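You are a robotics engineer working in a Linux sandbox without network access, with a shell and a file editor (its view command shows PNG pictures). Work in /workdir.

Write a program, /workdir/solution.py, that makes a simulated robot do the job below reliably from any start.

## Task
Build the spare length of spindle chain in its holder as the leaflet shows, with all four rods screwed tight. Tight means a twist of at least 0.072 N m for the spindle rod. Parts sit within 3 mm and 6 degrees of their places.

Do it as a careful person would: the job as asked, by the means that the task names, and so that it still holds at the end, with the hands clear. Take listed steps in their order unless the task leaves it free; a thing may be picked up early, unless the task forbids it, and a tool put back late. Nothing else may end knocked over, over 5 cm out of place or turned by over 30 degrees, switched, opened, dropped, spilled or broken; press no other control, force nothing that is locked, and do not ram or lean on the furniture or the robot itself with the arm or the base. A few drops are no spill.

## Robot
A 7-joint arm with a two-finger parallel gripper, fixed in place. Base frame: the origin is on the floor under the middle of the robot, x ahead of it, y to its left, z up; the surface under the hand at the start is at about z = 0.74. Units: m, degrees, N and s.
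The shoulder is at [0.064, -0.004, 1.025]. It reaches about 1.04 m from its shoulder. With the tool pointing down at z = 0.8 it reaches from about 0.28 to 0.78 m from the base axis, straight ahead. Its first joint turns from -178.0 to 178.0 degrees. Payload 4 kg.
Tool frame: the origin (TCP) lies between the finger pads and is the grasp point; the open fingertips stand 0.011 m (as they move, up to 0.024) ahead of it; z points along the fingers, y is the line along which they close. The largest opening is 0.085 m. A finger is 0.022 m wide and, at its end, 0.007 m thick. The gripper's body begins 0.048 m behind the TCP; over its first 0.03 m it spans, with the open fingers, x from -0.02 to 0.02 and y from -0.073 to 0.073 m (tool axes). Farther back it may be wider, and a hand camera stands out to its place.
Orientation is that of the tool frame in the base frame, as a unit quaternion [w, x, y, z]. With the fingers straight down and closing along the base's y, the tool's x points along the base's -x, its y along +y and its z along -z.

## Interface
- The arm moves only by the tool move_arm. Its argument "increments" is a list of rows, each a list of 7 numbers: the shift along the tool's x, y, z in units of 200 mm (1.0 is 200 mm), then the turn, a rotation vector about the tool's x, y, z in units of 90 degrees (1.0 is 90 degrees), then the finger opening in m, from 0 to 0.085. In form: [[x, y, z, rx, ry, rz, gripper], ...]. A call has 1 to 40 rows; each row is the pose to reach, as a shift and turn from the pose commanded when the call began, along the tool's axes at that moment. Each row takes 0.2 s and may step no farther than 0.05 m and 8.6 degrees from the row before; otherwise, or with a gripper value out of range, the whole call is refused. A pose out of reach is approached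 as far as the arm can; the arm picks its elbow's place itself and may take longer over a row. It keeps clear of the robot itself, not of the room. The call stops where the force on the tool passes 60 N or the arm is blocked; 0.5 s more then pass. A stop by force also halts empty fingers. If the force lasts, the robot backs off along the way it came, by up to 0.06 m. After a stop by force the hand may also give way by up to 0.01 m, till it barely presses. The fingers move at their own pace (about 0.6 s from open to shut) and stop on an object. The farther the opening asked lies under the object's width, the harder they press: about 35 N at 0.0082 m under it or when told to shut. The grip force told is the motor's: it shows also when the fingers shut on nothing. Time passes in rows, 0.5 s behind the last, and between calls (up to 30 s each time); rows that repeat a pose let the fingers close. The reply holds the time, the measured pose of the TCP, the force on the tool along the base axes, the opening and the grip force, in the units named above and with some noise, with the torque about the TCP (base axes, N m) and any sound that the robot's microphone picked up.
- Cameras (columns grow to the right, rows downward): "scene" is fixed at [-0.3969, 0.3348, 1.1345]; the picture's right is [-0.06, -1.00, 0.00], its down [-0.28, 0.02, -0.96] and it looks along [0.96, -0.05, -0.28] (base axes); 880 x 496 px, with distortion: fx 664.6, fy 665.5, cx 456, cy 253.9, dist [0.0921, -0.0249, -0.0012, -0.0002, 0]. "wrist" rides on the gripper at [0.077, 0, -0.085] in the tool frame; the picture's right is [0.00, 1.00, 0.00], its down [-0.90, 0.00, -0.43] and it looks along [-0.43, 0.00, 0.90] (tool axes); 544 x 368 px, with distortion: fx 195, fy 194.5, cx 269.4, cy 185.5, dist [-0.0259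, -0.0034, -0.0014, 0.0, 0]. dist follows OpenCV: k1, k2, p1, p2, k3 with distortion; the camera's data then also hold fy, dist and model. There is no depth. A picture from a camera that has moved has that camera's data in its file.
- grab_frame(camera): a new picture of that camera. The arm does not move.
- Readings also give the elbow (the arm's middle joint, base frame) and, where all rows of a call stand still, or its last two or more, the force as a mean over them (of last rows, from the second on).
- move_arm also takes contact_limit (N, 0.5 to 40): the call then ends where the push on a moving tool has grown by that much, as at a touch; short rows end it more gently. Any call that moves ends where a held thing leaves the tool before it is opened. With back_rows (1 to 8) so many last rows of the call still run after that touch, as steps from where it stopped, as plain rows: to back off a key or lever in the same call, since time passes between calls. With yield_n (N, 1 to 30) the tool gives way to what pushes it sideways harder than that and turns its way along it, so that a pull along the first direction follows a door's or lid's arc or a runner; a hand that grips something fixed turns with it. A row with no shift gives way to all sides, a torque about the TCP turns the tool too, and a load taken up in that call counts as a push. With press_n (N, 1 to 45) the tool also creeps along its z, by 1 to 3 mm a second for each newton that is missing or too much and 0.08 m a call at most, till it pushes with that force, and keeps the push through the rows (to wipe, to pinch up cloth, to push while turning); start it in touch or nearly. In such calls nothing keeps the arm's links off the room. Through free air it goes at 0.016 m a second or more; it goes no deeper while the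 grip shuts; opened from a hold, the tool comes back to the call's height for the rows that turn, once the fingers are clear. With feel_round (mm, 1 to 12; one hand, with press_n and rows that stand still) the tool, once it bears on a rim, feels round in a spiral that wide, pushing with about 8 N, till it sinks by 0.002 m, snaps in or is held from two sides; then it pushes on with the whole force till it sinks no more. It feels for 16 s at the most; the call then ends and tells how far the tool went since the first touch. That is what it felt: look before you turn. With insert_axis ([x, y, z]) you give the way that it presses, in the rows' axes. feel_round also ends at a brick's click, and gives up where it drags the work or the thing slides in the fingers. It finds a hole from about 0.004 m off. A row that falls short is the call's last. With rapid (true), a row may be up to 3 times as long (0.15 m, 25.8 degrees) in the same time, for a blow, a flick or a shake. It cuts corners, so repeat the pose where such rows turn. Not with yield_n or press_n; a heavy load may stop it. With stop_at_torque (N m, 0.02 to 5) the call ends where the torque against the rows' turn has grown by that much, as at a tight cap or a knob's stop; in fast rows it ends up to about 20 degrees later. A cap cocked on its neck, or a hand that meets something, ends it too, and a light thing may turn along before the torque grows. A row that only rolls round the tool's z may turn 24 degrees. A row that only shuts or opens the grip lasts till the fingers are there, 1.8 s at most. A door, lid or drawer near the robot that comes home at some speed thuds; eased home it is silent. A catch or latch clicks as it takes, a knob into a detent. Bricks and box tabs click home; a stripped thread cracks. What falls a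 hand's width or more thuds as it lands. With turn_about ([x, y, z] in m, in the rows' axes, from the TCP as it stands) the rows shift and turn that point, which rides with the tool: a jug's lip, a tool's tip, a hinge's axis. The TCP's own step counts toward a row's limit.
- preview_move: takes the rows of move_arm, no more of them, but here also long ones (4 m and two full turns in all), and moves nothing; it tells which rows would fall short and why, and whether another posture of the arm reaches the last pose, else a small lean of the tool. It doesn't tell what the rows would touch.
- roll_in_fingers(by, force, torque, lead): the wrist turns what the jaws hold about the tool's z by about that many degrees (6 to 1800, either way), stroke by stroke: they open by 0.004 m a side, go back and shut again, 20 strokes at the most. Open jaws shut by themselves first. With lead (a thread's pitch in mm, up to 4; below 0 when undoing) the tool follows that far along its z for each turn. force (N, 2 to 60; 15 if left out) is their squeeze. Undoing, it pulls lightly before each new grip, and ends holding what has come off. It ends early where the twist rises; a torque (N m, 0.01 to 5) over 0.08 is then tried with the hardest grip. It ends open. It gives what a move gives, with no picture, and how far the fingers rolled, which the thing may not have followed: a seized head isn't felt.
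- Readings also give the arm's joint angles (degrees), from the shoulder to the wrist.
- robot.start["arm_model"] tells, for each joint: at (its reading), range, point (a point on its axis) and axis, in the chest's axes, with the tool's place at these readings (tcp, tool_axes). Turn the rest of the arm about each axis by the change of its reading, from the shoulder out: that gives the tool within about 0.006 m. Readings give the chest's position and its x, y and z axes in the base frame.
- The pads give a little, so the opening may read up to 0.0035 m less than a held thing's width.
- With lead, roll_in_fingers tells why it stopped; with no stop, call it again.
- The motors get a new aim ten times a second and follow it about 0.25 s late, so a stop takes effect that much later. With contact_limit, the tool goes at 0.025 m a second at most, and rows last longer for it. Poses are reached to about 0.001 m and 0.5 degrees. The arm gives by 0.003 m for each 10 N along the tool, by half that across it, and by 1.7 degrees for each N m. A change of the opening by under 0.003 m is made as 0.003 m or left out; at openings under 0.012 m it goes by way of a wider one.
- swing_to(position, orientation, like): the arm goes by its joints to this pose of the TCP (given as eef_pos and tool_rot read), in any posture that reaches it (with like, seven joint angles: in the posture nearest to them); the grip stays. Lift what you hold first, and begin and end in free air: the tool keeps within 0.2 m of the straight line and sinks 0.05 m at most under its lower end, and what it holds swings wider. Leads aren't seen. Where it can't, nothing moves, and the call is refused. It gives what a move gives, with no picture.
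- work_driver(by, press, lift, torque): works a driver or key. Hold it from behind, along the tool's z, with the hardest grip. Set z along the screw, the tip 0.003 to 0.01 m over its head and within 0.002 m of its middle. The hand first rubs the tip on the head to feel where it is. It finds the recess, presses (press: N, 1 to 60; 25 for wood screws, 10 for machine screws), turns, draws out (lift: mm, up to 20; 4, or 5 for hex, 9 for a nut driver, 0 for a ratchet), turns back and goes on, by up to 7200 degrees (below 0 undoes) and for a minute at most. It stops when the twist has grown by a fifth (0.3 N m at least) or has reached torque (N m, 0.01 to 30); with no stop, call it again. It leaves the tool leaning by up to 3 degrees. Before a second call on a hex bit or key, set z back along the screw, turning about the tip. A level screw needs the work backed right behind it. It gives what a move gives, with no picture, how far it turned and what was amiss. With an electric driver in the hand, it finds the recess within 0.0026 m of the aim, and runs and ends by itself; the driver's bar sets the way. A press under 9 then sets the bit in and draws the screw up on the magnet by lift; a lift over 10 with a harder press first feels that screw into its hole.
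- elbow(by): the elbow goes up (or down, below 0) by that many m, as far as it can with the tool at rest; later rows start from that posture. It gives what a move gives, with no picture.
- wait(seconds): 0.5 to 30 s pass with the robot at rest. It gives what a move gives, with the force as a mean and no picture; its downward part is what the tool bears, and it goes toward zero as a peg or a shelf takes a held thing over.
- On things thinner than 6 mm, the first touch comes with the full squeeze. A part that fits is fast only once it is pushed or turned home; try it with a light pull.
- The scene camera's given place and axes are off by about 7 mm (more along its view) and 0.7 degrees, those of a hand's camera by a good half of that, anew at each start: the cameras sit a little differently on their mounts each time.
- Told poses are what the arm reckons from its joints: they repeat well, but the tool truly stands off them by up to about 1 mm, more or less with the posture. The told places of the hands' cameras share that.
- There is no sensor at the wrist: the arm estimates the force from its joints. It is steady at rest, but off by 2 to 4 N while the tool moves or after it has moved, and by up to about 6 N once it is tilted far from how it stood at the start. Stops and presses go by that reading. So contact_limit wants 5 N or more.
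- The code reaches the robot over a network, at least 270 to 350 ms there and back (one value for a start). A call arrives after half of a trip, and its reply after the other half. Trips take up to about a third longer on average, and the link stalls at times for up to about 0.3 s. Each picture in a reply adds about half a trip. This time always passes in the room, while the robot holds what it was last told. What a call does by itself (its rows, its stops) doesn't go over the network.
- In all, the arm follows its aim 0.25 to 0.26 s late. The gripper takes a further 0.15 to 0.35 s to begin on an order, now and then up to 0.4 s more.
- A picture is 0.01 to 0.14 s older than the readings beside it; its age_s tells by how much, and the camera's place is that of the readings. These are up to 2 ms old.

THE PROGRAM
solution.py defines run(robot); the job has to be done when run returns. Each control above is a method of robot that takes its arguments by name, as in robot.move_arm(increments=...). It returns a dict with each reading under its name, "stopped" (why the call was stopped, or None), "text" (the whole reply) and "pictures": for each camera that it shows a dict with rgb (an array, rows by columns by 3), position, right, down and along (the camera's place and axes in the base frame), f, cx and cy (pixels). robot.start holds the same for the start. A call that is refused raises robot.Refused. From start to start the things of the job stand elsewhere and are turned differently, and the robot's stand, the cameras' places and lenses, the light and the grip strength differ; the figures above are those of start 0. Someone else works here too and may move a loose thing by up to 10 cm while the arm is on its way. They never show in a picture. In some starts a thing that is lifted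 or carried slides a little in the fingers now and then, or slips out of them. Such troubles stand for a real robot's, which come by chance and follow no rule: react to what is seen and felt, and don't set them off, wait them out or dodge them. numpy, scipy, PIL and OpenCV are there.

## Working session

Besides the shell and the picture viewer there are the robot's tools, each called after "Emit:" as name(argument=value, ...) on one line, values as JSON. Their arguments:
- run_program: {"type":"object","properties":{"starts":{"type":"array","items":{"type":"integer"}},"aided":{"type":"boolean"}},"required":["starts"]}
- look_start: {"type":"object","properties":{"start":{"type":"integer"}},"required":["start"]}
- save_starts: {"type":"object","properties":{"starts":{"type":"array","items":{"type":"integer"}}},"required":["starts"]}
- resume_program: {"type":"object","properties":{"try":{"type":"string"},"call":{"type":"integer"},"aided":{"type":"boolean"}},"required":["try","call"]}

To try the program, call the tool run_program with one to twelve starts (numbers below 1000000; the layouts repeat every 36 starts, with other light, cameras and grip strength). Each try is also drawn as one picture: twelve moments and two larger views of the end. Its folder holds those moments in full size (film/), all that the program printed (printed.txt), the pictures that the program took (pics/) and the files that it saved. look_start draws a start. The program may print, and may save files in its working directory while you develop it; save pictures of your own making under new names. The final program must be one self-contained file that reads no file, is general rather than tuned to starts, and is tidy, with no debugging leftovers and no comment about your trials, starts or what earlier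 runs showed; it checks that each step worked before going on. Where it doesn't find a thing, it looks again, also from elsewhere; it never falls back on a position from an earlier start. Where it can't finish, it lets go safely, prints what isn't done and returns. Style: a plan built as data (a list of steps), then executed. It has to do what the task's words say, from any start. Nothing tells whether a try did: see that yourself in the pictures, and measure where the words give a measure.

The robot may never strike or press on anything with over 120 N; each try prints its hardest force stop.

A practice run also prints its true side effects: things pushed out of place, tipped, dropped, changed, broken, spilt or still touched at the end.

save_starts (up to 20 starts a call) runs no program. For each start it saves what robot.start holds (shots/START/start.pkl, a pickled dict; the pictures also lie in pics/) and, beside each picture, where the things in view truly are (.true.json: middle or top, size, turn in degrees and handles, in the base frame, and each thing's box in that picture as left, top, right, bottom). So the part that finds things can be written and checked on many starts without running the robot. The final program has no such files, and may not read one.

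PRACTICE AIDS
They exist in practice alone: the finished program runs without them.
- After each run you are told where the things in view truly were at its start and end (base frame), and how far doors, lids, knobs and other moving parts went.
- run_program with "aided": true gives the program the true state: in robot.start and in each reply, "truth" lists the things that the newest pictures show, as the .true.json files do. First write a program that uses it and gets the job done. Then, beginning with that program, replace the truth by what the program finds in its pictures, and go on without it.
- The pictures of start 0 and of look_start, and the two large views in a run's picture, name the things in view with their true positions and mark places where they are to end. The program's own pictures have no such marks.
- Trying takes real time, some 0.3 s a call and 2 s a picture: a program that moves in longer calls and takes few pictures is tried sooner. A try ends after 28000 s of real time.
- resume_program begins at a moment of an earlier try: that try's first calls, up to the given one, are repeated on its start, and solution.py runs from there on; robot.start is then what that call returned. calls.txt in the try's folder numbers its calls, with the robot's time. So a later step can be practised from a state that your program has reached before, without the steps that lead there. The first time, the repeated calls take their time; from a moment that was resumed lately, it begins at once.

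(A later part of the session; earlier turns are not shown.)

```bash
cd /workdir; cat src/a_geometry.py src/b_arm.py
```

```text
"""Build the spare length of spindle chain in its holder.

The hand camera calibrates itself on the holder, finds the parts in a survey of the bench and
measures each of them again before it is gripped, in the fingers and in its place.  PLAN, near
the end of the file, lists the leaflet's steps; Job carries them out and checks each one.
Lengths are in metres and angles in radians unless a comment says otherwise.
"""
from collections import Counter
from dataclasses import dataclass
from functools import partial
from itertools import product

import cv2
import numpy as np
from scipy.ndimage import binary_erosion
from scipy.spatial import cKDTree
from scipy.spatial.transform import Rotation

MM = 1e-3
DEG = np.pi / 180
UP = np.array([0.0, 0.0, 1.0])
SURFACE_GUESS = 0.74


class Trouble(Exception):
    """An attempt went wrong; the step may be tried afresh."""


class Slip(Trouble):
    """The held part has left the fingers."""


# ---------------------------------------------------------------- poses

def turn(vector):
    return cv2.Rodrigues(np.array(vector, float))[0]


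def rotvec(matrix):
    return Rotation.from_matrix(matrix).as_rotvec()


def wrap(angle, period=2 * np.pi):
    return (angle + period / 2) % period - period / 2


def length(vectors):
    return np.linalg.norm(vectors, axis=-1)


def level(vector):
    """The level direction of a vector."""
    return vector * [1, 1, 0] / (length(vector[:2]) + 1e-12)


class Pose:
    """A place p with axes R (as columns)."""

    def __init__(self, p=(0, 0, 0), R=np.eye(3)):
        self.p, self.R = np.array(p, float), np.array(R, float)

    def __matmul__(self, other):
        return Pose(self.out(other.p), self.R @ other.R)

    def inverse(self):
        return Pose(-self.p @ self.R, self.R.T)

    def out(self, points):
        return np.asarray(points) @ self.R.T + self.p

    def into(self, points):
        return (np.asarray(points) - self.p) @ self.R

    def shifted(self, shift):
        return Pose(self.p + shift, self.R)

    def raised(self, height):
        return self.shifted(UP * height)

    def at_height(self, z):
        return self.raised(z - self.p[2])

    def spun(self, angle):
        return Pose(self.p, self.R @ turn(UP * angle))

    def nudged(self, change):
        """Shifted by change[:3] and turned by change[3:6], both in the pose's own axes."""
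        return self @ Pose(change[:3], turn(change[3:6]))

    @property
    def yaw(self):
        return np.arctan2(self.R[1, 0], self.R[0, 0])

    @property
    def lean(self):
        return np.arccos(min(1.0, abs(self.R[2, 2])))


def upright(p, yaw=0.0):
    return Pose(p, turn(UP * yaw))


def hand_axes(yaw, tilt=0.0):
    """Fingers down, the camera towards yaw; a tilt above 0 points the fingers that way too."""
    return turn(UP * yaw) @ np.diag([1.0, -1.0, -1.0]) @ turn([0, tilt, 0])


# ---------------------------------------------------------------- shapes

@dataclass
class Prism:
    """A rectangle (half sizes hx, hy) widened by a radius r and drawn up from z0 to z1, in mm.

    edges: 'all' where every edge shows in pictures, 'outline' where only the silhouette does,
    'top' for the upper rim alone and '' where none can be relied on.
    """
    r: float
    z0: float
    z1: float
    x: float = 0.0
    hx: float = 0.0
    hy: float = 0.0
    edges: str = 'outline'
    hole: bool = False
    taper: float = 0.0

    def contains(self, points):
        x, y, z = np.moveaxis(points / MM, -1, 0)
        off = np.hypot(np.maximum(abs(x - self.x) - self.hx, 0), np.maximum(abs(y) - self.hy, 0))
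        radius = self.r - self.taper * (z - self.z0) / (self.z1 - self.z0)
        return (off <= radius) & (z > self.z0 - 0.3 * self.hole) & (z < self.z1 + 0.3 * self.hole)

    def rim(self, z, gap):
        """Points round the prism at height z, about gap apart (mm), and their outward normals."""
        radius = self.r - self.taper * (z - self.z0) / (self.z1 - self.z0)
        half = np.array([self.hx, self.hy, 0.0])
        count = max(16, int(2 * np.pi * radius / gap)) if radius else 0
        angles = (np.arange(count) + 0.5) * 2 * np.pi / max(count, 1)
        normals = [np.stack([np.cos(angles), np.sin(angles), 0 * angles], 1)]
        cores = [np.sign(normals[0]) * half]
        for along in (0, 1):
            count = int(2 * half[along] / gap)
            run = ((np.arange(count) + 0.5) / max(count, 1) * 2 - 1) * half[along]
            for side in (-1, 1):
                normal = np.eye(3)[1 - along] * side
                normals.append(np.tile(normal, (count, 1)))
                cores.append(normal * half + run[:, None] * np.eye(3)[along])
        normals = np.vstack(normals)
        return (np.vstack(cores) + normals * radius + [self.x, 0, z]) * MM, normals


class Shape:
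    """A thing made of prisms, its origin in the middle of its underside; a black one shows no inner edges."""

    def __init__(self, *prisms, gap=1.0, black=False):
        self.prisms, self.gap, self.black = prisms, gap, black
        self.round = not any(prism.x or prism.hx for prism in prisms)
        self.cloud = np.vstack([prism.rim(z, 3.0)[0] for prism in prisms if not prism.hole
                                for z in np.linspace(prism.z0, prism.z1, 2 + int((prism.z1 - prism.z0) / 6))])

    def contains(self, points):
        inside = np.zeros(points.shape[:-1], bool)
        for prism in self.prisms:
            inside = inside & ~prism.contains(points) if prism.hole else inside | prism.contains(points)
        return inside

    def edges(self, eye):
        """Points and tangents of the edges that face an eye, given in the shape's own frame."""
        points, tangents = [], []
        for prism in (prism for prism in self.prisms if prism.edges):
            outward = -1 if prism.hole else 1
            for z, end in ((prism.z1, 1), (prism.z0, -1))[:1 if prism.edges == 'top' else 2]:
                rim, normals = prism.rim(z, self.gap)
                side_shows = outward * ((eye - rim) * normals).sum(1) > 0
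                end_shows = end * (eye[2] - z * MM) > 0
                keep = side_shows != end_shows if prism.edges == 'outline' else side_shows | end_shows
                points.append(rim[keep])
                tangents.append(np.cross(UP, normals[keep]))
            if prism.edges != 'top' and not (prism.hole or prism.hx):
                sight = (eye - [prism.x * MM, 0, 0]) * [1, 1, 0]
                share = min(1.0, prism.r * MM / length(sight))
                ahead = sight / length(sight)
                z = np.arange(prism.z0 + 1, prism.z1, 2 * self.gap)
                radius = prism.r - prism.taper * (z - prism.z0) / (prism.z1 - prism.z0)
                for side in (-1, 1):
                    normal = share * ahead + side * np.sqrt(1 - share ** 2) * np.cross(UP, ahead)
                    points.append((radius[:, None] * normal + z[:, None] * UP + [prism.x, 0, 0]) * MM)
                    tangents.append(np.tile(UP, (len(z), 1)))
        return np.vstack(points), np.vstack(tangents)


HALF_PITCH = 17.5
ENDS = (-HALF_PITCH, HALF_PITCH)
HOLDER_TOP, PIN_HEIGHT, REST_HEIGHT = 12 * MM, 31 * MM, 13 * MM
ROD_FOOT_IN_RACK, RACK_HEIGHT = 5 * MM, 31 * MM
HOLDER_HALF = np.array([90, 30]) * MM

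HOLDER = Shape(Prism(0, -12, 0, hx=89.3, hy=29.6, edges='top'),
               Prism(0, 0, 8.5, hx=66, hy=12.5, edges=''),
               Prism(0, 0.3, 5, hx=60.3, hy=7.5, edges='', hole=True),
               Prism(0, 5, 8.5, hx=67, hy=8.5, edges='', hole=True), gap=3.0)
HOLDER_BLOCK = Shape(Prism(0, -12, 0, hx=89.3, hy=29.6, edges='all'), gap=5.0)
SHAPES = {
    'holder': HOLDER,
    'pin link': Shape(Prism(7, 0, 3, hx=HALF_PITCH),
                      *(Prism(3, 3, 24, x, edges='') for x in ENDS),
                      *(Prism(3, 24, 31, x, taper=0.8, edges='top') for x in ENDS)),
    'inner link': Shape(Prism(7, 0, 3, hx=HALF_PITCH), Prism(7, 14, 17, hx=HALF_PITCH),
                        *(Prism(6.5, 3, 14, x, edges='') for x in ENDS),
                        *(Prism(3.4, 0, 17, x, hole=True, edges='top') for x in ENDS)),
    'steel bush': Shape(Prism(6.5, 0, 17, edges='top'), Prism(3.4, 0, 17, hole=True, edges='top'), gap=0.7),
    'outer plate': Shape(Prism(7, 0, 3, hx=HALF_PITCH), *(Prism(3.4, 0, 3, x, hole=True) for x in ENDS)),
    'spindle rod': Shape(Prism(7, 0, 24), Prism(5, 24, 98), Prism(3, 98, 127), Prism(3, 127, 133, taper=1.5),
                         black=True),
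    'spindle collar': Shape(Prism(10, 0, 22, edges='all'), Prism(4, 0, 22, hole=True, edges='top')),
}


def on_its_side(along, height, slope=0.0):
    """A fallen part's pose over the spot where it is gripped: so far along its axis, so high (mm)."""
    axes = turn([0, (90 + slope) * DEG, 0]) @ turn(UP * np.pi / 2)
    return Pose((UP * height - axes[:, 2] * along) * MM, axes)


FALLEN = {
    'pin link': on_its_side(15.5, 4.8, slope=9.7),
    'inner link': on_its_side(8.5, 7),
    'steel bush': on_its_side(8.5, 6.5),
    'outer plate': Pose(),
    'spindle rod': on_its_side(78, 5.5, slope=1.6),
    'spindle collar': on_its_side(11, 10),
}
EITHER_END_UP = ('inner link', 'steel bush', 'spindle collar')


@dataclass(eq=False)
class Thing:
    """A part at a pose; rest is that pose as seen from base, the level frame on which it rests."""
    kind: str
    pose: Pose
    rest: Pose = Pose()
    score: float = 0.0

    @property
    def shape(self):
        return SHAPES[self.kind]

    @property
    def base(self):
        return self.pose @ self.rest.inverse()

    @property
    def lying(self):
        return self.rest.lean > 45 * DEG

    @property
    def turns(self):
        """Whether a turn about the vertical changes how it looks."""
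        return self.lying or not self.shape.round

    @property
    def cloud(self):
        return self.pose.out(self.shape.cloud)


# ---------------------------------------------------------------- the hand's outline

def fingertip(opening):
    """How far the fingertips stand ahead of the TCP; they swing forward as they close."""
    return np.sqrt(0.0575 ** 2 - (opening / 2 - 0.0055) ** 2) - 0.033


def hand_boxes(opening):
    """Boxes (lowest and highest corner, tool frame) that enclose the hand, fingers first."""
    w, t = opening / 2 / MM, fingertip(opening) / MM
    paired = [((-11, w, t - 6), (11, w + 9, t)),
              ((-11, w, t - 38), (11, w + 14, t - 6)),
              ((-19, w, t - 46), (19, w + 25, t - 38)),
              ((-19, w * 0.7, t - 62), (19, w + 39 - w / 8, t - 46)),
              ((-20, 0, -110), (20, 64 + w / 3, min(-48, t - 62)))]
    boxes = [box for (x0, y0, z0), (x1, y1, z1) in paired
             for box in (((x0, y0, z0), (x1, y1, z1)), ((x0, -y1, z0), (x1, -y0, z1)))]
    boxes += [((-40, -40, -340), (40, 40, -95)),
              ((-57, -20, -135), (-30, 20, -82)),
              ((40, -16, -135), (105, 16, -80)),
              ((30, -48, -180), (90, 48, -136))]
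    return np.array(boxes, float) * MM


def lowest_points(tool, opening):
    """The heights of the lowest corner of the fingers and of the rest of the hand."""
    heights = tool.p[2] + (hand_boxes(opening) * tool.R[2]).min(1).sum(1)
    return heights[:4].min(), heights[4:].min()


# ---------------------------------------------------------------- the arm

class Arm:
    """Moves the tool to poses of the base frame and keeps the newest reading."""

    def __init__(self, robot):
        self.robot, self.reading = robot, robot.start
        self.aim = self.pose
        self.grip = min(0.085, self.reading['opening'])
        model = robot.start['arm_model']
        points = np.array(model['point']) + robot.start['chest position']
        self.shoulder = np.array([*points[0, :2], points[1, 2]])
        self.upper_arm, self.forearm = length(points[3] - points[1]), length(points[5] - points[3])
        self.hand_length = length(points[5] - robot.start['chest position'] - model['tcp'])

    @property
    def pose(self):
        w, x, y, z = self.reading['tool_rot']
        return Pose(self.reading['eef_pos'], Rotation.from_quat([x, y, z, w]).as_matrix())

    @property
    def opening(self):
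        return self.reading['opening']

    @property
    def stopped(self):
        return bool(self.reading['stopped'])

    def bearing(self, point):
        return np.arctan2(point[1] - self.shoulder[1], point[0] - self.shoulder[0])

    def twist(self, pose):
        """The hand's yaw against the arm's bearing; the last joint ends near half a turn of it."""
        return wrap(np.arctan2(pose.R[0, 1], -pose.R[1, 1]) - self.bearing(pose.p))

    def posture(self, pose):
        """The joint angles in degrees that hold a pose with the elbow straight up."""
        wrist = pose.out([0, 0, -self.hand_length]) - self.shoulder
        upper, fore = self.upper_arm, self.forearm
        elbow = np.arccos(np.clip((wrist @ wrist - upper ** 2 - fore ** 2) / (2 * upper * fore), -1, 1))
        lift = np.arctan2(length(wrist[:2]), wrist[2]) - np.arctan2(fore * np.sin(elbow), upper + fore * np.cos(elbow))
        bearing = np.arctan2(wrist[1], wrist[0])
        hand = turn([0, -lift - elbow, 0]) @ turn(-UP * bearing) @ pose.R
        return np.array([bearing, lift, 0, elbow, -np.arctan2(hand[1, 2], hand[0, 2]),
                         np.arccos(np.clip(hand[2, 2], -1, 1)), np.arctan2(hand[2, 1], hand[2, 0])]) / DEG

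    def passes(self, pose):
        """Whether the elbow allows a pose and the wrist stays well bent, so that it cannot flip."""
        _, _, _, elbow, roll, bend, _ = self.posture(pose)
        return 21 < elbow < 141 and abs(roll) < 120 and 10 + abs(roll) / 4 < bend < 110

    def reaches(self, pose):
        return self.passes(pose) and max(abs(self.twist(pose)) / DEG, abs(self.posture(pose)[6])) < 155

    def pulled_in(self, pose):
        """The nearest pose towards or away from the base that the arm passes."""
        outward = level(pose.p - self.shoulder)
        moved = (pose.shifted(outward * shift) for shift in sorted(np.arange(-20, 20) / 100, key=abs))
        return next(filter(self.passes, moved), pose)

    def way(self, start, end, step=0.045, sweep=8.0 * DEG):
        """Poses along a straight line; the yaw goes round the way that the last joint allows."""
        joint = self.reading['joint angles'][6] * DEG
        wound = joint + wrap(self.twist(start) - joint) if start is self.aim else self.twist(start)
        swing = wrap(self.bearing(end.p) - self.bearing(start.p)) + self.twist(end) - wound
        if length(rotvec(start.R.T @ end.R)) < 1 * DEG and length(end.p - start.p) < 0.1:
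            swing = 0.0
        rest = rotvec(start.R.T @ turn(-UP * swing) @ end.R)
        count = int(np.ceil(max(length(end.p - start.p) / step, np.hypot(swing, length(rest)) * 1.05 / sweep, 1)))
        return [Pose(start.p + (end.p - start.p) * share, turn(UP * swing * share) @ start.R @ turn(rest * share))
                for share in np.arange(1, count + 1) / count]

    def rows(self, poses):
        moves = [self.aim.inverse() @ pose for pose in poses]
        return [[*map(float, move.p / 0.2), *map(float, rotvec(move.R) / (np.pi / 2)), float(self.grip)]
                for move in moves]

    def take(self, reading, aim=None):
        """Keep a reply; where the tool is not at the aim, the robot has dropped that aim too."""
        self.reading = reading
        if 'left the tool' in (reading['stopped'] or ''):
            self.aim = self.pose
            raise Slip('the part slipped out of the fingers')
        miss = aim and aim.inverse() @ self.pose
        if not miss or self.stopped or length(miss.p) > 3 * MM or length(rotvec(miss.R)) > 1.2 * DEG:
            self.aim = self.pose
        else:
            self.aim = aim.nudged(0.3 * np.r_[miss.p, rotvec(miss.R)])

    def move(self, *goals, grip=None, step=0.045, **options):
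        """Go through the goals in straight lines; true if the tool got to the last one."""
        self.grip = self.grip if grip is None else grip
        poses = [self.aim]
        for goal in goals:
            poses += self.way(poses[-1], goal, step)
        poses = poses[1:]
        while poses:
            count = 40 if self.turns_little(poses[:40]) else 18
            batch, poses = poses[:count], poses[count:]
            self.take(self.robot.move_arm(increments=self.rows(batch), **options), batch[-1])
            if self.stopped or length(self.pose.p - batch[-1].p) > 6 * MM:
                return False
        return length(rotvec(self.pose.R.T @ goals[-1].R)) < 2 * DEG

    def turns_little(self, poses):
        return all(length(rotvec(self.aim.R.T @ pose.R)) < 150 * DEG for pose in poses)

    def go(self, *goals, **options):
        if not (self.move(*goals, **options) or not self.stopped and self.nearly_at(goals[-1])
                and self.move(goals[-1], **options)):
            raise Trouble(self.reading['stopped'] or 'the arm did not get where it was sent')

    def nearly_at(self, pose):
        return length(self.pose.p - pose.p) < 15 * MM

    def settle(self, goal, within=0.3 * MM):
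        """Go to a pose and correct what the readings show of a sideways miss."""
        self.go(goal)
        for _ in range(3):
            miss = (goal.p - self.pose.p) * [1, 1, 0]
            if length(miss) < within:
                break
            self.go(self.aim.shifted(0.8 * miss))

    def lower(self, goal, limit=8.0, step=2 * MM):
        """Go slowly to a pose; true if something was touched on the way."""
        self.move(goal, step=step, contact_limit=limit)
        return self.stopped or length(self.pose.p - goal.p) > 2.5 * MM

    def set_grip(self, opening):
        self.move(self.aim, grip=min(max(opening, 0.0), 0.085))

    def rise_to(self, z):
        if self.aim.p[2] < z - 5 * MM:
            self.move(self.pulled_in(self.aim.at_height(z)))

    def straighten(self):
        """Bring an arm that has folded some odd way back to its usual posture, high over the bench."""
        joints = self.reading['joint angles']
        if abs(joints[2]) < 55 and abs(joints[4]) < 120 and joints[5] > 0:
            return
        side = upright(self.shoulder, self.bearing(self.aim.p))
        high = Pose(side.out([self.forearm, 0, self.upper_arm - self.hand_length]), hand_axes(side.yaw))
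        self.rise_to(high.p[2])
        self.move(high)
        orientation = np.roll(Rotation.from_matrix(high.R).as_quat(), 1)
        self.take(self.robot.swing_to(position=high.p.tolist(), orientation=orientation.tolist(),
                                      like=self.posture(high).tolist()))
```

```bash
cd /workdir; cat src/c_camera.py src/d_finder.py
```

```text
# ---------------------------------------------------------------- the hand camera

def sample(image, pixels):
    flat = pixels.reshape(-1, 2).astype(np.float32)
    padded = np.resize(flat, (-(-len(flat) // 1024), 1024, 2))
    values = cv2.remap(image, padded, None, cv2.INTER_LINEAR, borderMode=cv2.BORDER_REPLICATE)
    return values.reshape(-1, *image.shape[2:])[:len(flat)].reshape(pixels.shape[:-1] + image.shape[2:])


def told_pose(picture):
    u, _, v = np.linalg.svd(np.array([picture['right'], picture['down'], picture['along']]).T)
    return Pose(picture['position'], u @ v)


class Camera:
    """What is known of the hand camera: its told mount and the correction found for it.

    The correction holds a shift, a turn, a change of the focal length and one of the centre.
    """

    def __init__(self):
        self.correction = np.zeros(9)
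        self.mounts = []

    def note_mount(self, tool, picture):
        mount = tool.inverse() @ told_pose(picture)
        self.mounts.append(np.r_[mount.p, rotvec(mount.R)])

    @property
    def told_mount(self):
        return Pose().nudged(np.mean(self.mounts, 0))

    @property
    def mount(self):
        return self.told_mount.nudged(self.correction)


class View:
    """One picture of the hand camera, with the maps that the measurements use."""

    def __init__(self, picture, camera, opening):
        self.camera, self.opening, self.told = camera, opening, told_pose(picture)
        self.focal = np.array([picture['f'], picture.get('fy', picture['f'])])
        self.centre = np.array([picture['cx'], picture['cy']])
        self.dist = picture.get('dist', np.zeros(5))
        self.rgb = np.asarray(picture['rgb'])
        image = cv2.GaussianBlur(self.rgb.astype(np.float32), (0, 0), 0.6)
        red, green, blue = np.log(np.moveaxis(image, 2, 0) + 6)
        greenish = (green - red > 0.3) & (blue - green < 0.08)
        mat = np.median(image[greenish], 0) if greenish.sum() > 500 else np.array([50.0, 115.0, 90.0])
        mat_red, mat_green, mat_blue = np.log(mat + 6)
        self.bare = (np.clip(((green - red) / (mat_green - mat_red) - 0.3) / 0.45, 0, 1)
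                     * np.clip((0.3 - (blue - green) + (mat_blue - mat_green)) / 0.12, 0, 1)).astype(np.float32)
        self.light = np.log((image.mean(2) + 6) / (mat.mean() + 6)).astype(np.float32)
        self.warmth = (red - blue - 0.25 * (mat_red - mat_blue)).astype(np.float32)
        tone = np.sqrt((image + 6) / np.float32(mat.mean() + 6))
        gx, gy = (cv2.Sobel(tone, cv2.CV_32F, *order, ksize=3) / 8 for order in ((1, 0), (0, 1)))
        self.slopes = np.dstack([(gx * gx).mean(2), (gx * gy).mean(2), (gy * gy).mean(2)])

    @property
    def eye(self):
        return self.told.nudged(self.camera.correction)

    @property
    def tool(self):
        return self.told @ self.camera.told_mount.inverse()

    def project(self, points):
        x, y, z = np.moveaxis(self.eye.into(points), -1, 0)
        x, y = (np.clip(value / np.maximum(z, 1e-3), -1.7, 1.7) for value in (x, y))
        k1, k2, p1, p2, k3 = self.dist
        rr = np.minimum(x * x + y * y, 3.6)
        gain = 1 + rr * (k1 + rr * (k2 + rr * k3))
        bent = np.stack([x * gain + 2 * p1 * x * y + p2 * (rr + 2 * x * x),
                         y * gain + p1 * (rr + 2 * y * y) + 2 * p2 * x * y], -1)
        return bent * self.focal * (1 + self.camera.correction[6]) + self.centre + self.camera.correction[7:]

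    def in_frame(self, pixels, border=4):
        return ((pixels > border) & (pixels < np.array(self.rgb.shape[1::-1]) - 1 - border)).all(-1)

    def past_hand(self, points, margin=0.7 * MM):
        """Whether the line of sight to each point misses the fingers and the gripper's body."""
        tool = self.tool
        start = tool.into(self.eye.p)
        ray = tool.into(points) - start
        ray = np.where(abs(ray) < 1e-9, 1e-9, ray)
        free = np.ones(points.shape[:-1], bool)
        for low, high in hand_boxes(self.opening)[:-2]:
            a, b = (low - margin - start) / ray, (high + margin - start) / ray
            free &= np.maximum(np.minimum(a, b).max(-1), 0) > np.minimum(np.maximum(a, b).min(-1), 1)
        return free

    def edge_strength(self, pixels, normals):
        xx, xy, yy = np.moveaxis(sample(self.slopes, pixels), -1, 0)
        nx, ny = normals[..., 0], normals[..., 1]
        return np.sqrt(np.maximum(xx * nx * nx + 2 * xy * nx * ny + yy * ny * ny, 0))


# ---------------------------------------------------------------- fitting shapes to edges

CLEAR_EDGE = 0.03
SIGHT_STEPS = np.r_[0.6, 1.2, 2, 3:20:1.5, 20:60:3, 60:170:5] * MM


class Contour:
    """The edges of a shape that one view can see, and where the picture has them."""

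    def __init__(self, view, shape, pose, hiders=(), above=-np.inf):
        self.view = view
        points, tangents = shape.edges(pose.into(view.eye.p))
        world = pose.out(points)
        sight = view.eye.p - world
        steps = (sight / length(sight)[:, None])[:, None] * SIGHT_STEPS[:, None]
        lines = world[:, None] + steps
        hidden = shape.contains(pose.into(lines)).any(1)
        if shape.black:
            hidden |= shape.contains(pose.into(world[:, None] - steps)).any(1)
        for thing in hiders:
            hidden |= thing.shape.contains(thing.pose.into(lines)).any(1)
        pixels = view.project(world)
        keep = ~hidden & view.past_hand(world) & view.in_frame(pixels) & (world[:, 2] > above)
        along = view.project(pose.out(points + 0.1 * MM * tangents)) - pixels
        self.points = points[keep]
        self.normals = (along[:, ::-1] * [1, -1] / (length(along)[:, None] + 1e-12))[keep]
        self.targets, self.weights = pixels[keep], np.zeros(keep.sum())

    def pixels(self, pose):
        return self.view.project(pose.out(self.points))

    def snap(self, pose, reach):
        """Find the picture's edge for each point, at most reach pixels from where it should be."""
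        if not len(self.points):
            return
        pixels, offsets = self.pixels(pose), np.arange(-reach - 0.5, reach + 0.6, 0.5)
        strength = self.view.edge_strength(pixels[:, None] + offsets[:, None] * self.normals[:, None],
                                           self.normals[:, None])
        before, here, after = strength[:, :-2], strength[:, 1:-1], strength[:, 2:]
        merit = np.sqrt(here) * np.exp(-0.7 * (offsets[1:-1] / reach) ** 2) * ((here >= before) & (here > after))
        pick = np.arange(len(pixels)), merit.argmax(1)
        near = offsets[1:-1][pick[1]]
        a, b, c = (self.view.edge_strength(pixels + (near + step)[:, None] * self.normals, self.normals)
                   for step in (-0.8, 0, 0.8))
        offset = near + 0.8 * np.clip(0.5 * (a - c) / np.minimum(a - 2 * b + c, -1e-6), -0.6, 0.6)
        self.targets = pixels + offset[:, None] * self.normals
        self.weights = np.clip(b / CLEAR_EDGE - 0.3, 0, 1) * (merit[pick] > 0)

    def misses(self, pose):
        return ((self.pixels(pose) - self.targets) * self.normals).sum(1)


def refine(contours, place, values, spread, scale):
    """One robust least-squares step on the contours' misses, with a Gaussian prior round 0.

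    place turns the values into the shape's pose; misses far over scale (pixels) count little.
    A view counts as a dozen measurements, since the errors along one edge go together.
    """
    def misses(trial):
        pose = place(trial)
        return np.concatenate([contour.misses(pose) for contour in contours])

    free = np.flatnonzero(spread)
    trust = np.concatenate([contour.weights * min(1, 12 / max(1, len(contour.weights))) for contour in contours])
    miss = misses(values)
    slope = np.stack([(misses(values + step) - miss) * 1e3 for step in np.diag(spread)[free] * 1e-3], 1)
    change = np.zeros(len(free))
    for _ in range(4):
        weight = trust / 0.25 ** 2 / (1 + ((miss + slope @ change) / scale) ** 2)
        change = -np.linalg.solve(slope.T @ (slope * weight[:, None]) + np.eye(len(free)),
                                  slope.T @ (weight * miss) + values[free] / spread[free])
    values = values.copy()
    values[free] += change * spread[free]
    return values


def converge(contours, place, values, spread, reaches):
    for reach in reaches:
        for contour in contours:
            contour.snap(place(values), reach)
        values = refine(contours, place, values, spread, 0.3 * reach)
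    return values


def agreement(contours, pose):
    """The share of the contours' points that lie on a clear edge of the pictures."""
    for contour in contours:
        contour.snap(pose, 1.5)
    hits = np.concatenate([contour.weights * (abs(contour.misses(pose)) < 0.9) for contour in contours])
    return hits.sum() / max(len(hits), 12)


def fit(views, shape, pose, spread, search=(), frame=None, **sight):
    """The pose at which a shape's edges match the pictures best, and how well they match.

    spread tells how far the pose may be off, as shifts (mm) and turns (degrees) in its own axes
    or those of frame; search lists (axis, range, step) in the same units for a coarse search first.
    """
    units, frame = np.repeat([MM, DEG], 3), frame or pose
    within = frame.inverse() @ pose

    def place(values):
        return frame.nudged(values) @ within

    def contours_at(values):
        return [Contour(view, shape, place(values), **sight) for view in views]

    values = np.zeros(6)
    contours = contours_at(values)
    if sum(len(contour.points) for contour in contours) < 8:
        return pose, 0.0
    if search:
        axes = [axis for axis, _, _ in search]
        grid = np.stack(np.meshgrid(*(np.arange(-far, far + step / 2, step) for _, far, step in search)), -1)
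        grid = grid.reshape(-1, len(axes)) * units[axes]
        merit = np.zeros(len(grid))
        for contour in (contour for contour in contours if len(contour.points)):
            pixels = contour.pixels(pose)
            slope = np.stack([contour.pixels(place(np.eye(6)[axis] * 1e-4)) - pixels for axis in axes]) * 1e4
            strength = contour.view.edge_strength(pixels + np.tensordot(grid, slope, 1), contour.normals)
            merit += np.tanh(strength / (2 * CLEAR_EDGE)).sum(1)
        merit *= 1 - 0.02 * ((grid / (np.array(spread) * units)[axes]) ** 2).sum(1)
        values[axes] = grid[merit.argmax()]
        contours = contours_at(values)
    values = converge(contours, place, values, np.array(spread) * units, (2.5, 2.0))
    contours = contours_at(values)
    values = converge(contours, place, values, np.array(spread) * units, (1.5, 1.5))
    return place(values), agreement(contours, place(values))


def sight_holder(view, guess):
    """Where one picture puts the holder, from a guess that may be some centimetres off."""
    return fit([view], HOLDER_BLOCK, guess, (20, 20, 10, 0, 0, 6),
               search=((0, 27, 1.5), (1, 27, 1.5), (2, 16, 8), (5, 7.5, 1.5)))


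def calibrate(camera, near_views, far_views, holder):
    """Fit the camera's correction and the holder's pose together; returns that pose and its match."""
    spread = np.r_[np.array([6, 6, 10]) * MM, [1 * DEG] * 3, 0.002, 0.6, 0.6,
                   np.array([30, 30, 1]) * MM, 0, 0, 10 * DEG]
    origin = holder.at_height(SURFACE_GUESS + HOLDER_TOP)

    def place(values):
        camera.correction = values[:9]
        return origin.nudged(values[9:])

    values, contours = np.zeros(15), []
    for view in near_views:
        sighted, _ = sight_holder(view, place(values))
        contours.append(Contour(view, HOLDER, sighted))
        contours[-1].snap(sighted, 1.5)
    for scale in (20, 6, 2, 1):
        values = refine(contours, place, values, spread, scale)
    for views, reaches in ((near_views, (3, 2)), (near_views + far_views, (3, 2)), (near_views + far_views, (1.5, 1.5))):
        contours = [Contour(view, HOLDER, place(values)) for view in views]
        values = converge(contours, place, values, spread, reaches)
    return place(values), agreement(contours, place(values))


# ---------------------------------------------------------------- finding things on the bench

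class Chart:
    """Views laid over a level grid round a pose, so that what lies at a given height lines up."""

    def __init__(self, views, origin, half_x, half_y, cell):
        self.views, self.origin, self.cell = views, origin, cell
        x, y = np.meshgrid(np.arange(-half_x, half_x, cell), np.arange(-half_y, half_y, cell))
        self.points = origin.out(np.stack([x, y, 0 * x], -1))
        self.layers = {}

    def weight(self, view, points):
        """How much a view counts at each point: near and steep views count most."""
        coarse = points[::4, ::4]
        seen = view.past_hand(coarse, 3 * MM) & view.in_frame(view.project(coarse), 8)
        sight = view.eye.p - coarse
        weight = seen * (sight[..., 2] / length(sight)) ** 2 * (0.2 / length(sight)) ** 2
        return cv2.resize(weight.astype(np.float32), points.shape[1::-1])

    def looks(self, height):
        points = self.points + UP * height
        for view in self.views:
            yield self.weight(view, points), sample(np.dstack([1 - view.bare, view.light, view.warmth]),
                                                    view.project(points))

    def layer(self, height):
        """Means over the views of cover (0 for bare mat), light and warmth, and where any view sees."""
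        if height not in self.layers:
            total, weights = 0, 1e-6
            for weight, values in self.looks(height):
                total, weights = total + weight[..., None] * values, weights + weight
            self.layers[height] = (*np.moveaxis(total / weights[..., None], -1, 0), weights > 0.01)
        return self.layers[height]

    def mean_over(self, image, region, size, yaw=0.0):
        """The mean of a map over region(x, y) (mm, within size), turned by yaw, round each cell."""
        count = int(size * MM / self.cell) + 1
        x, y = np.meshgrid(*[np.arange(-count, count + 1) * self.cell / MM] * 2)
        kernel = region(x * np.cos(yaw) + y * np.sin(yaw), y * np.cos(yaw) - x * np.sin(yaw)).astype(np.float32)
        return cv2.filter2D(np.ascontiguousarray(image, np.float32), -1, kernel / kernel.sum())

    def peaks(self, score, least, apart):
        """Local bests of a score map, best first, as (row, column)."""
        size = 2 * int(apart / self.cell) + 1
        best = (score >= cv2.dilate(score, np.ones((size, size), np.uint8))) & (score > least)
        return sorted(map(tuple, np.argwhere(best)), key=lambda at: -score[at])

    def best_turned(self, rate, step, period=np.pi):
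        """The best score over all yaws of a thing that looks alike after period, and its yaw."""
        yaws = np.arange(0, period - 1e-6, step)
        scores = np.stack([rate(yaw) for yaw in yaws])
        return scores.max(0), yaws[scores.argmax(0)] + self.origin.yaw


def ramp(value, low, high):
    return np.clip((value - low) / (high - low), 0, 1)


def band(inner, outer, half_x=0.0, half_y=0.0):
    """The region between two distances from a point, a line or a rectangle."""
    def region(x, y):
        off = np.hypot(np.maximum(abs(x) - half_x, 0), np.maximum(abs(y) - half_y, 0))
        return (off >= inner) & (off <= outer)
    return region


def spot(at, radius):
    return lambda x, y: np.hypot(x - at, y) <= radius


def holder_candidates(view):
    """Poses at which a picture shows a cool grey slab of the holder's size on the mat."""
    chart = Chart([view], upright([*view.tool.p[:2], SURFACE_GUESS]), 0.6, 0.6, 3 * MM)
    cover, light, warmth, seen = chart.layer(HOLDER_TOP)
    steel = seen * cover * ramp(light, -0.6, -0.2) * ramp(warmth, 0.25, 0.1) + 0.4 * ~seen
    bare = seen * (1 - cover) + 0.4 * ~seen
    score, yaws = chart.best_turned(lambda yaw: chart.mean_over(steel, band(0, 0, 86, 27), 92, yaw)
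                                    * chart.mean_over(bare, band(7, 17, 90, 30), 114, yaw), 5 * DEG)
    return [upright(chart.points[at] + UP * HOLDER_TOP, yaws[at]) for at in chart.peaks(score, 0.35, 0.06)[:3]]


def ring_score(chart, height, bore, radius):
    """How much each cell looks like the middle of a light ring with a dark bore."""
    cover, light, _, seen = chart.layer(height)
    face, size = band(bore + 0.6, radius - 0.8), radius + 7
    contrast = chart.mean_over(light, face, size) - chart.mean_over(light, band(0, bore - 1.2), size)
    covered = chart.mean_over(cover, face, size)
    around = chart.mean_over(cover, band(radius + 2.5, radius + 6), size)
    even = np.min([chart.mean_over(cover, lambda x, y: face(x, y) & (x > abs(y)), size, quarter * np.pi / 2)
                   for quarter in range(4)], 0)
    return seen * ramp(contrast, 0.03, 0.45) * ramp(even, 0.2, 0.8) * ramp(covered - around, 0.1, 0.65)


def plate_score(chart, yaw):
    """How much each cell looks like the middle of a dark, cool plate on a lighter, warmer rest."""
    cover, light, warmth, seen = chart.layer(REST_HEIGHT + 3 * MM)

    def mean(image, region):
        return chart.mean_over(image, region, 32, yaw)

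    def contrast(image, inner, half_x):
        sides = [mean(image, lambda x, y: (abs(x) < half_x) & (abs(y - at) < 2)) for at in (-11, 11)]
        return np.minimum(*sides) - mean(image, inner)

    holes = np.mean([mean(light, spot(x, 2)) for x in ENDS], 0) - mean(light, band(0, 5, 7))
    return (seen * ramp(contrast(light, band(0, 6, HALF_PITCH), 24), 0.1, 0.8) * ramp(holes, -0.2, 0.2)
            * ramp(contrast(warmth, band(0, 5, 7), 12), 0.02, 0.25) * ramp(mean(cover, band(9, 13, 7)), 0.4, 0.8))


def link_score(chart, kind, yaw):
    """How much each cell looks like the middle of a link that stands on the mat."""
    cover, light, _, seen = chart.layer(3 * MM if kind == 'pin link' else 17 * MM)

    def mean(image, region):
        return chart.mean_over(image, region, 32, yaw)

    face = band(0, 5.5, 7)
    body = ramp(mean(cover, band(0, 6, HALF_PITCH)) - mean(cover, band(9, 13, HALF_PITCH)), 0.2, 0.8)
    body *= seen * ramp(mean(cover, face), 0.5, 0.9) * ramp(mean(light, face), 0.75, 0.45)
    if kind == 'inner link':
        rims = [mean(light, lambda x, y: band(4, 6)(x - at, y)) - mean(light, spot(at, 2.2)) for at in ENDS]
        return body * ramp(np.minimum(*rims), -0.1, 0.15)
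    tip_cover, tip_light, _, _ = chart.layer(PIN_HEIGHT - 2 * MM)
    tips = [mean(tip_cover * ramp(tip_light, -0.35, 0.2), spot(x, 2)) for x in ENDS]
    return body * ramp(np.minimum(*tips), 0.0, 0.4)


def rod_score(chart):
    """How much each cell looks like the axis of a black rod that stands in the rack."""
    levels = []
    for height in (0.045, 0.07, 0.095):
        cover, light, _, seen = chart.layer(height)
        dark = seen * cover * ramp(light, -0.15, -0.5)
        levels.append(chart.mean_over(dark, band(0, 3), 16) - 0.7 * chart.mean_over(dark, band(10, 15), 16))
    return ramp(np.min(levels, 0), 0.15, 0.7)


def fallen_score(chart, kind, yaw):
    """How much each cell looks like the base of a fallen part, going by its outline on the mat."""
    cloud = FALLEN[kind].out(SHAPES[kind].cloud)
    cover, _, _, seen = chart.layer(round(cloud[:, 2].mean(), 3))

    def mean(inner, outer):
        def region(x, y):
            gap = footprint_gap(np.stack([x, y], -1) * MM, cloud)
            return (gap >= inner * MM) & (gap <= outer * MM)
        return chart.mean_over(cover, region, length(cloud[:, :2]).max() / MM + 9, yaw)

    return seen * ramp(mean(0, 0.8) - mean(4, 8), 0.15, 0.85)


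def claims(chart, kind, fallen):
    """The spots of a chart that look most like an upright or a fallen part of this kind."""
    cover, _, _, seen = chart.layer(3 * MM)
    bare = seen * (1 - cover)
    foot, yaws = np.zeros((2, *cover.shape))
    if fallen:
        score, yaws = chart.best_turned(lambda yaw: fallen_score(chart, kind, yaw), 10 * DEG, 2 * np.pi)
    elif kind == 'spindle rod':
        foot, score = ROD_FOOT_IN_RACK * (chart.mean_over(bare, band(10, 15), 16) < 0.4), rod_score(chart)
    elif kind == 'spindle collar':
        score = ring_score(chart, 22 * MM, 4.0, 10.0)
    elif kind == 'steel bush':
        score = ring_score(chart, 17 * MM, 3.4, 6.5)
    elif kind == 'outer plate':
        foot += REST_HEIGHT
        score, yaws = chart.best_turned(lambda yaw: plate_score(chart, yaw), 10 * DEG)
    else:
        score, yaws = chart.best_turned(lambda yaw: link_score(chart, kind, yaw), 10 * DEG)
    on_mat = ramp(chart.mean_over(bare, band(0, 70), 70), 0.1, 0.35)
    score = cv2.GaussianBlur((score * on_mat).astype(np.float32), (0, 0), 0.7)
    rest = FALLEN[kind] if fallen else Pose()
    return [Thing(kind, upright(chart.points[at] + UP * foot[at], yaws[at]) @ rest, rest, float(score[at]))
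            for at in chart.peaks(score, 0.15, 8 * MM)[:9]]


def best_views(views, point, count=3):
    def worth(view):
        sight = view.eye.p - point
        seen = view.past_hand(point, 4 * MM) and view.in_frame(view.project(point), 12)
        return seen * sight[2] ** 2 / length(sight) ** 4
    return sorted(views, key=worth)[-count:]


def measure(views, thing, far):
    """Fit a thing that rests within far (mm) of where it is thought to; returns the match."""
    in_rack = thing.kind == 'spindle rod' and not thing.lying
    thing.pose, match = fit(views, thing.shape, thing.pose, (far, far, 0, 0, 0, 6 * thing.turns),
                            search=((0, far, 0.75), (1, far, 0.75), (5, 9, 3))[:2 + thing.turns], frame=thing.base,
                            above=thing.pose.p[2] + RACK_HEIGHT - ROD_FOOT_IN_RACK if in_rack else -np.inf)
    return match


def footprint_gap(points, cloud):
    """The level distance from each point to the nearest point of a cloud."""
    return cKDTree(cloud[:, :2]).query(points[..., :2])[0]


def find_parts(chart, holder, wanted, upset):
    """Up to the wanted number of parts of each kind, fallen ones too for the kinds in upset."""
    found = []
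    for kind in wanted:
        for thing in claims(chart, kind, False) + (claims(chart, kind, True) if kind in upset else []):
            match = measure(best_views(chart.views, thing.base.p), thing, 3)
            thing.score = np.sqrt(thing.score) * match * (0.7 if kind == 'steel bush' else 1)
            if match > 0.45 and (abs(holder.into(thing.base.p)[:2]) > HOLDER_HALF).any():
                found.append(thing)
    parts = []
    for thing in sorted(found, key=lambda thing: -thing.score):
        if (sum(part.kind == thing.kind for part in parts) < wanted[thing.kind]
                and all(footprint_gap(thing.cloud, part.cloud).min() > 3 * MM for part in parts)):
            parts.append(thing)
    return parts
```

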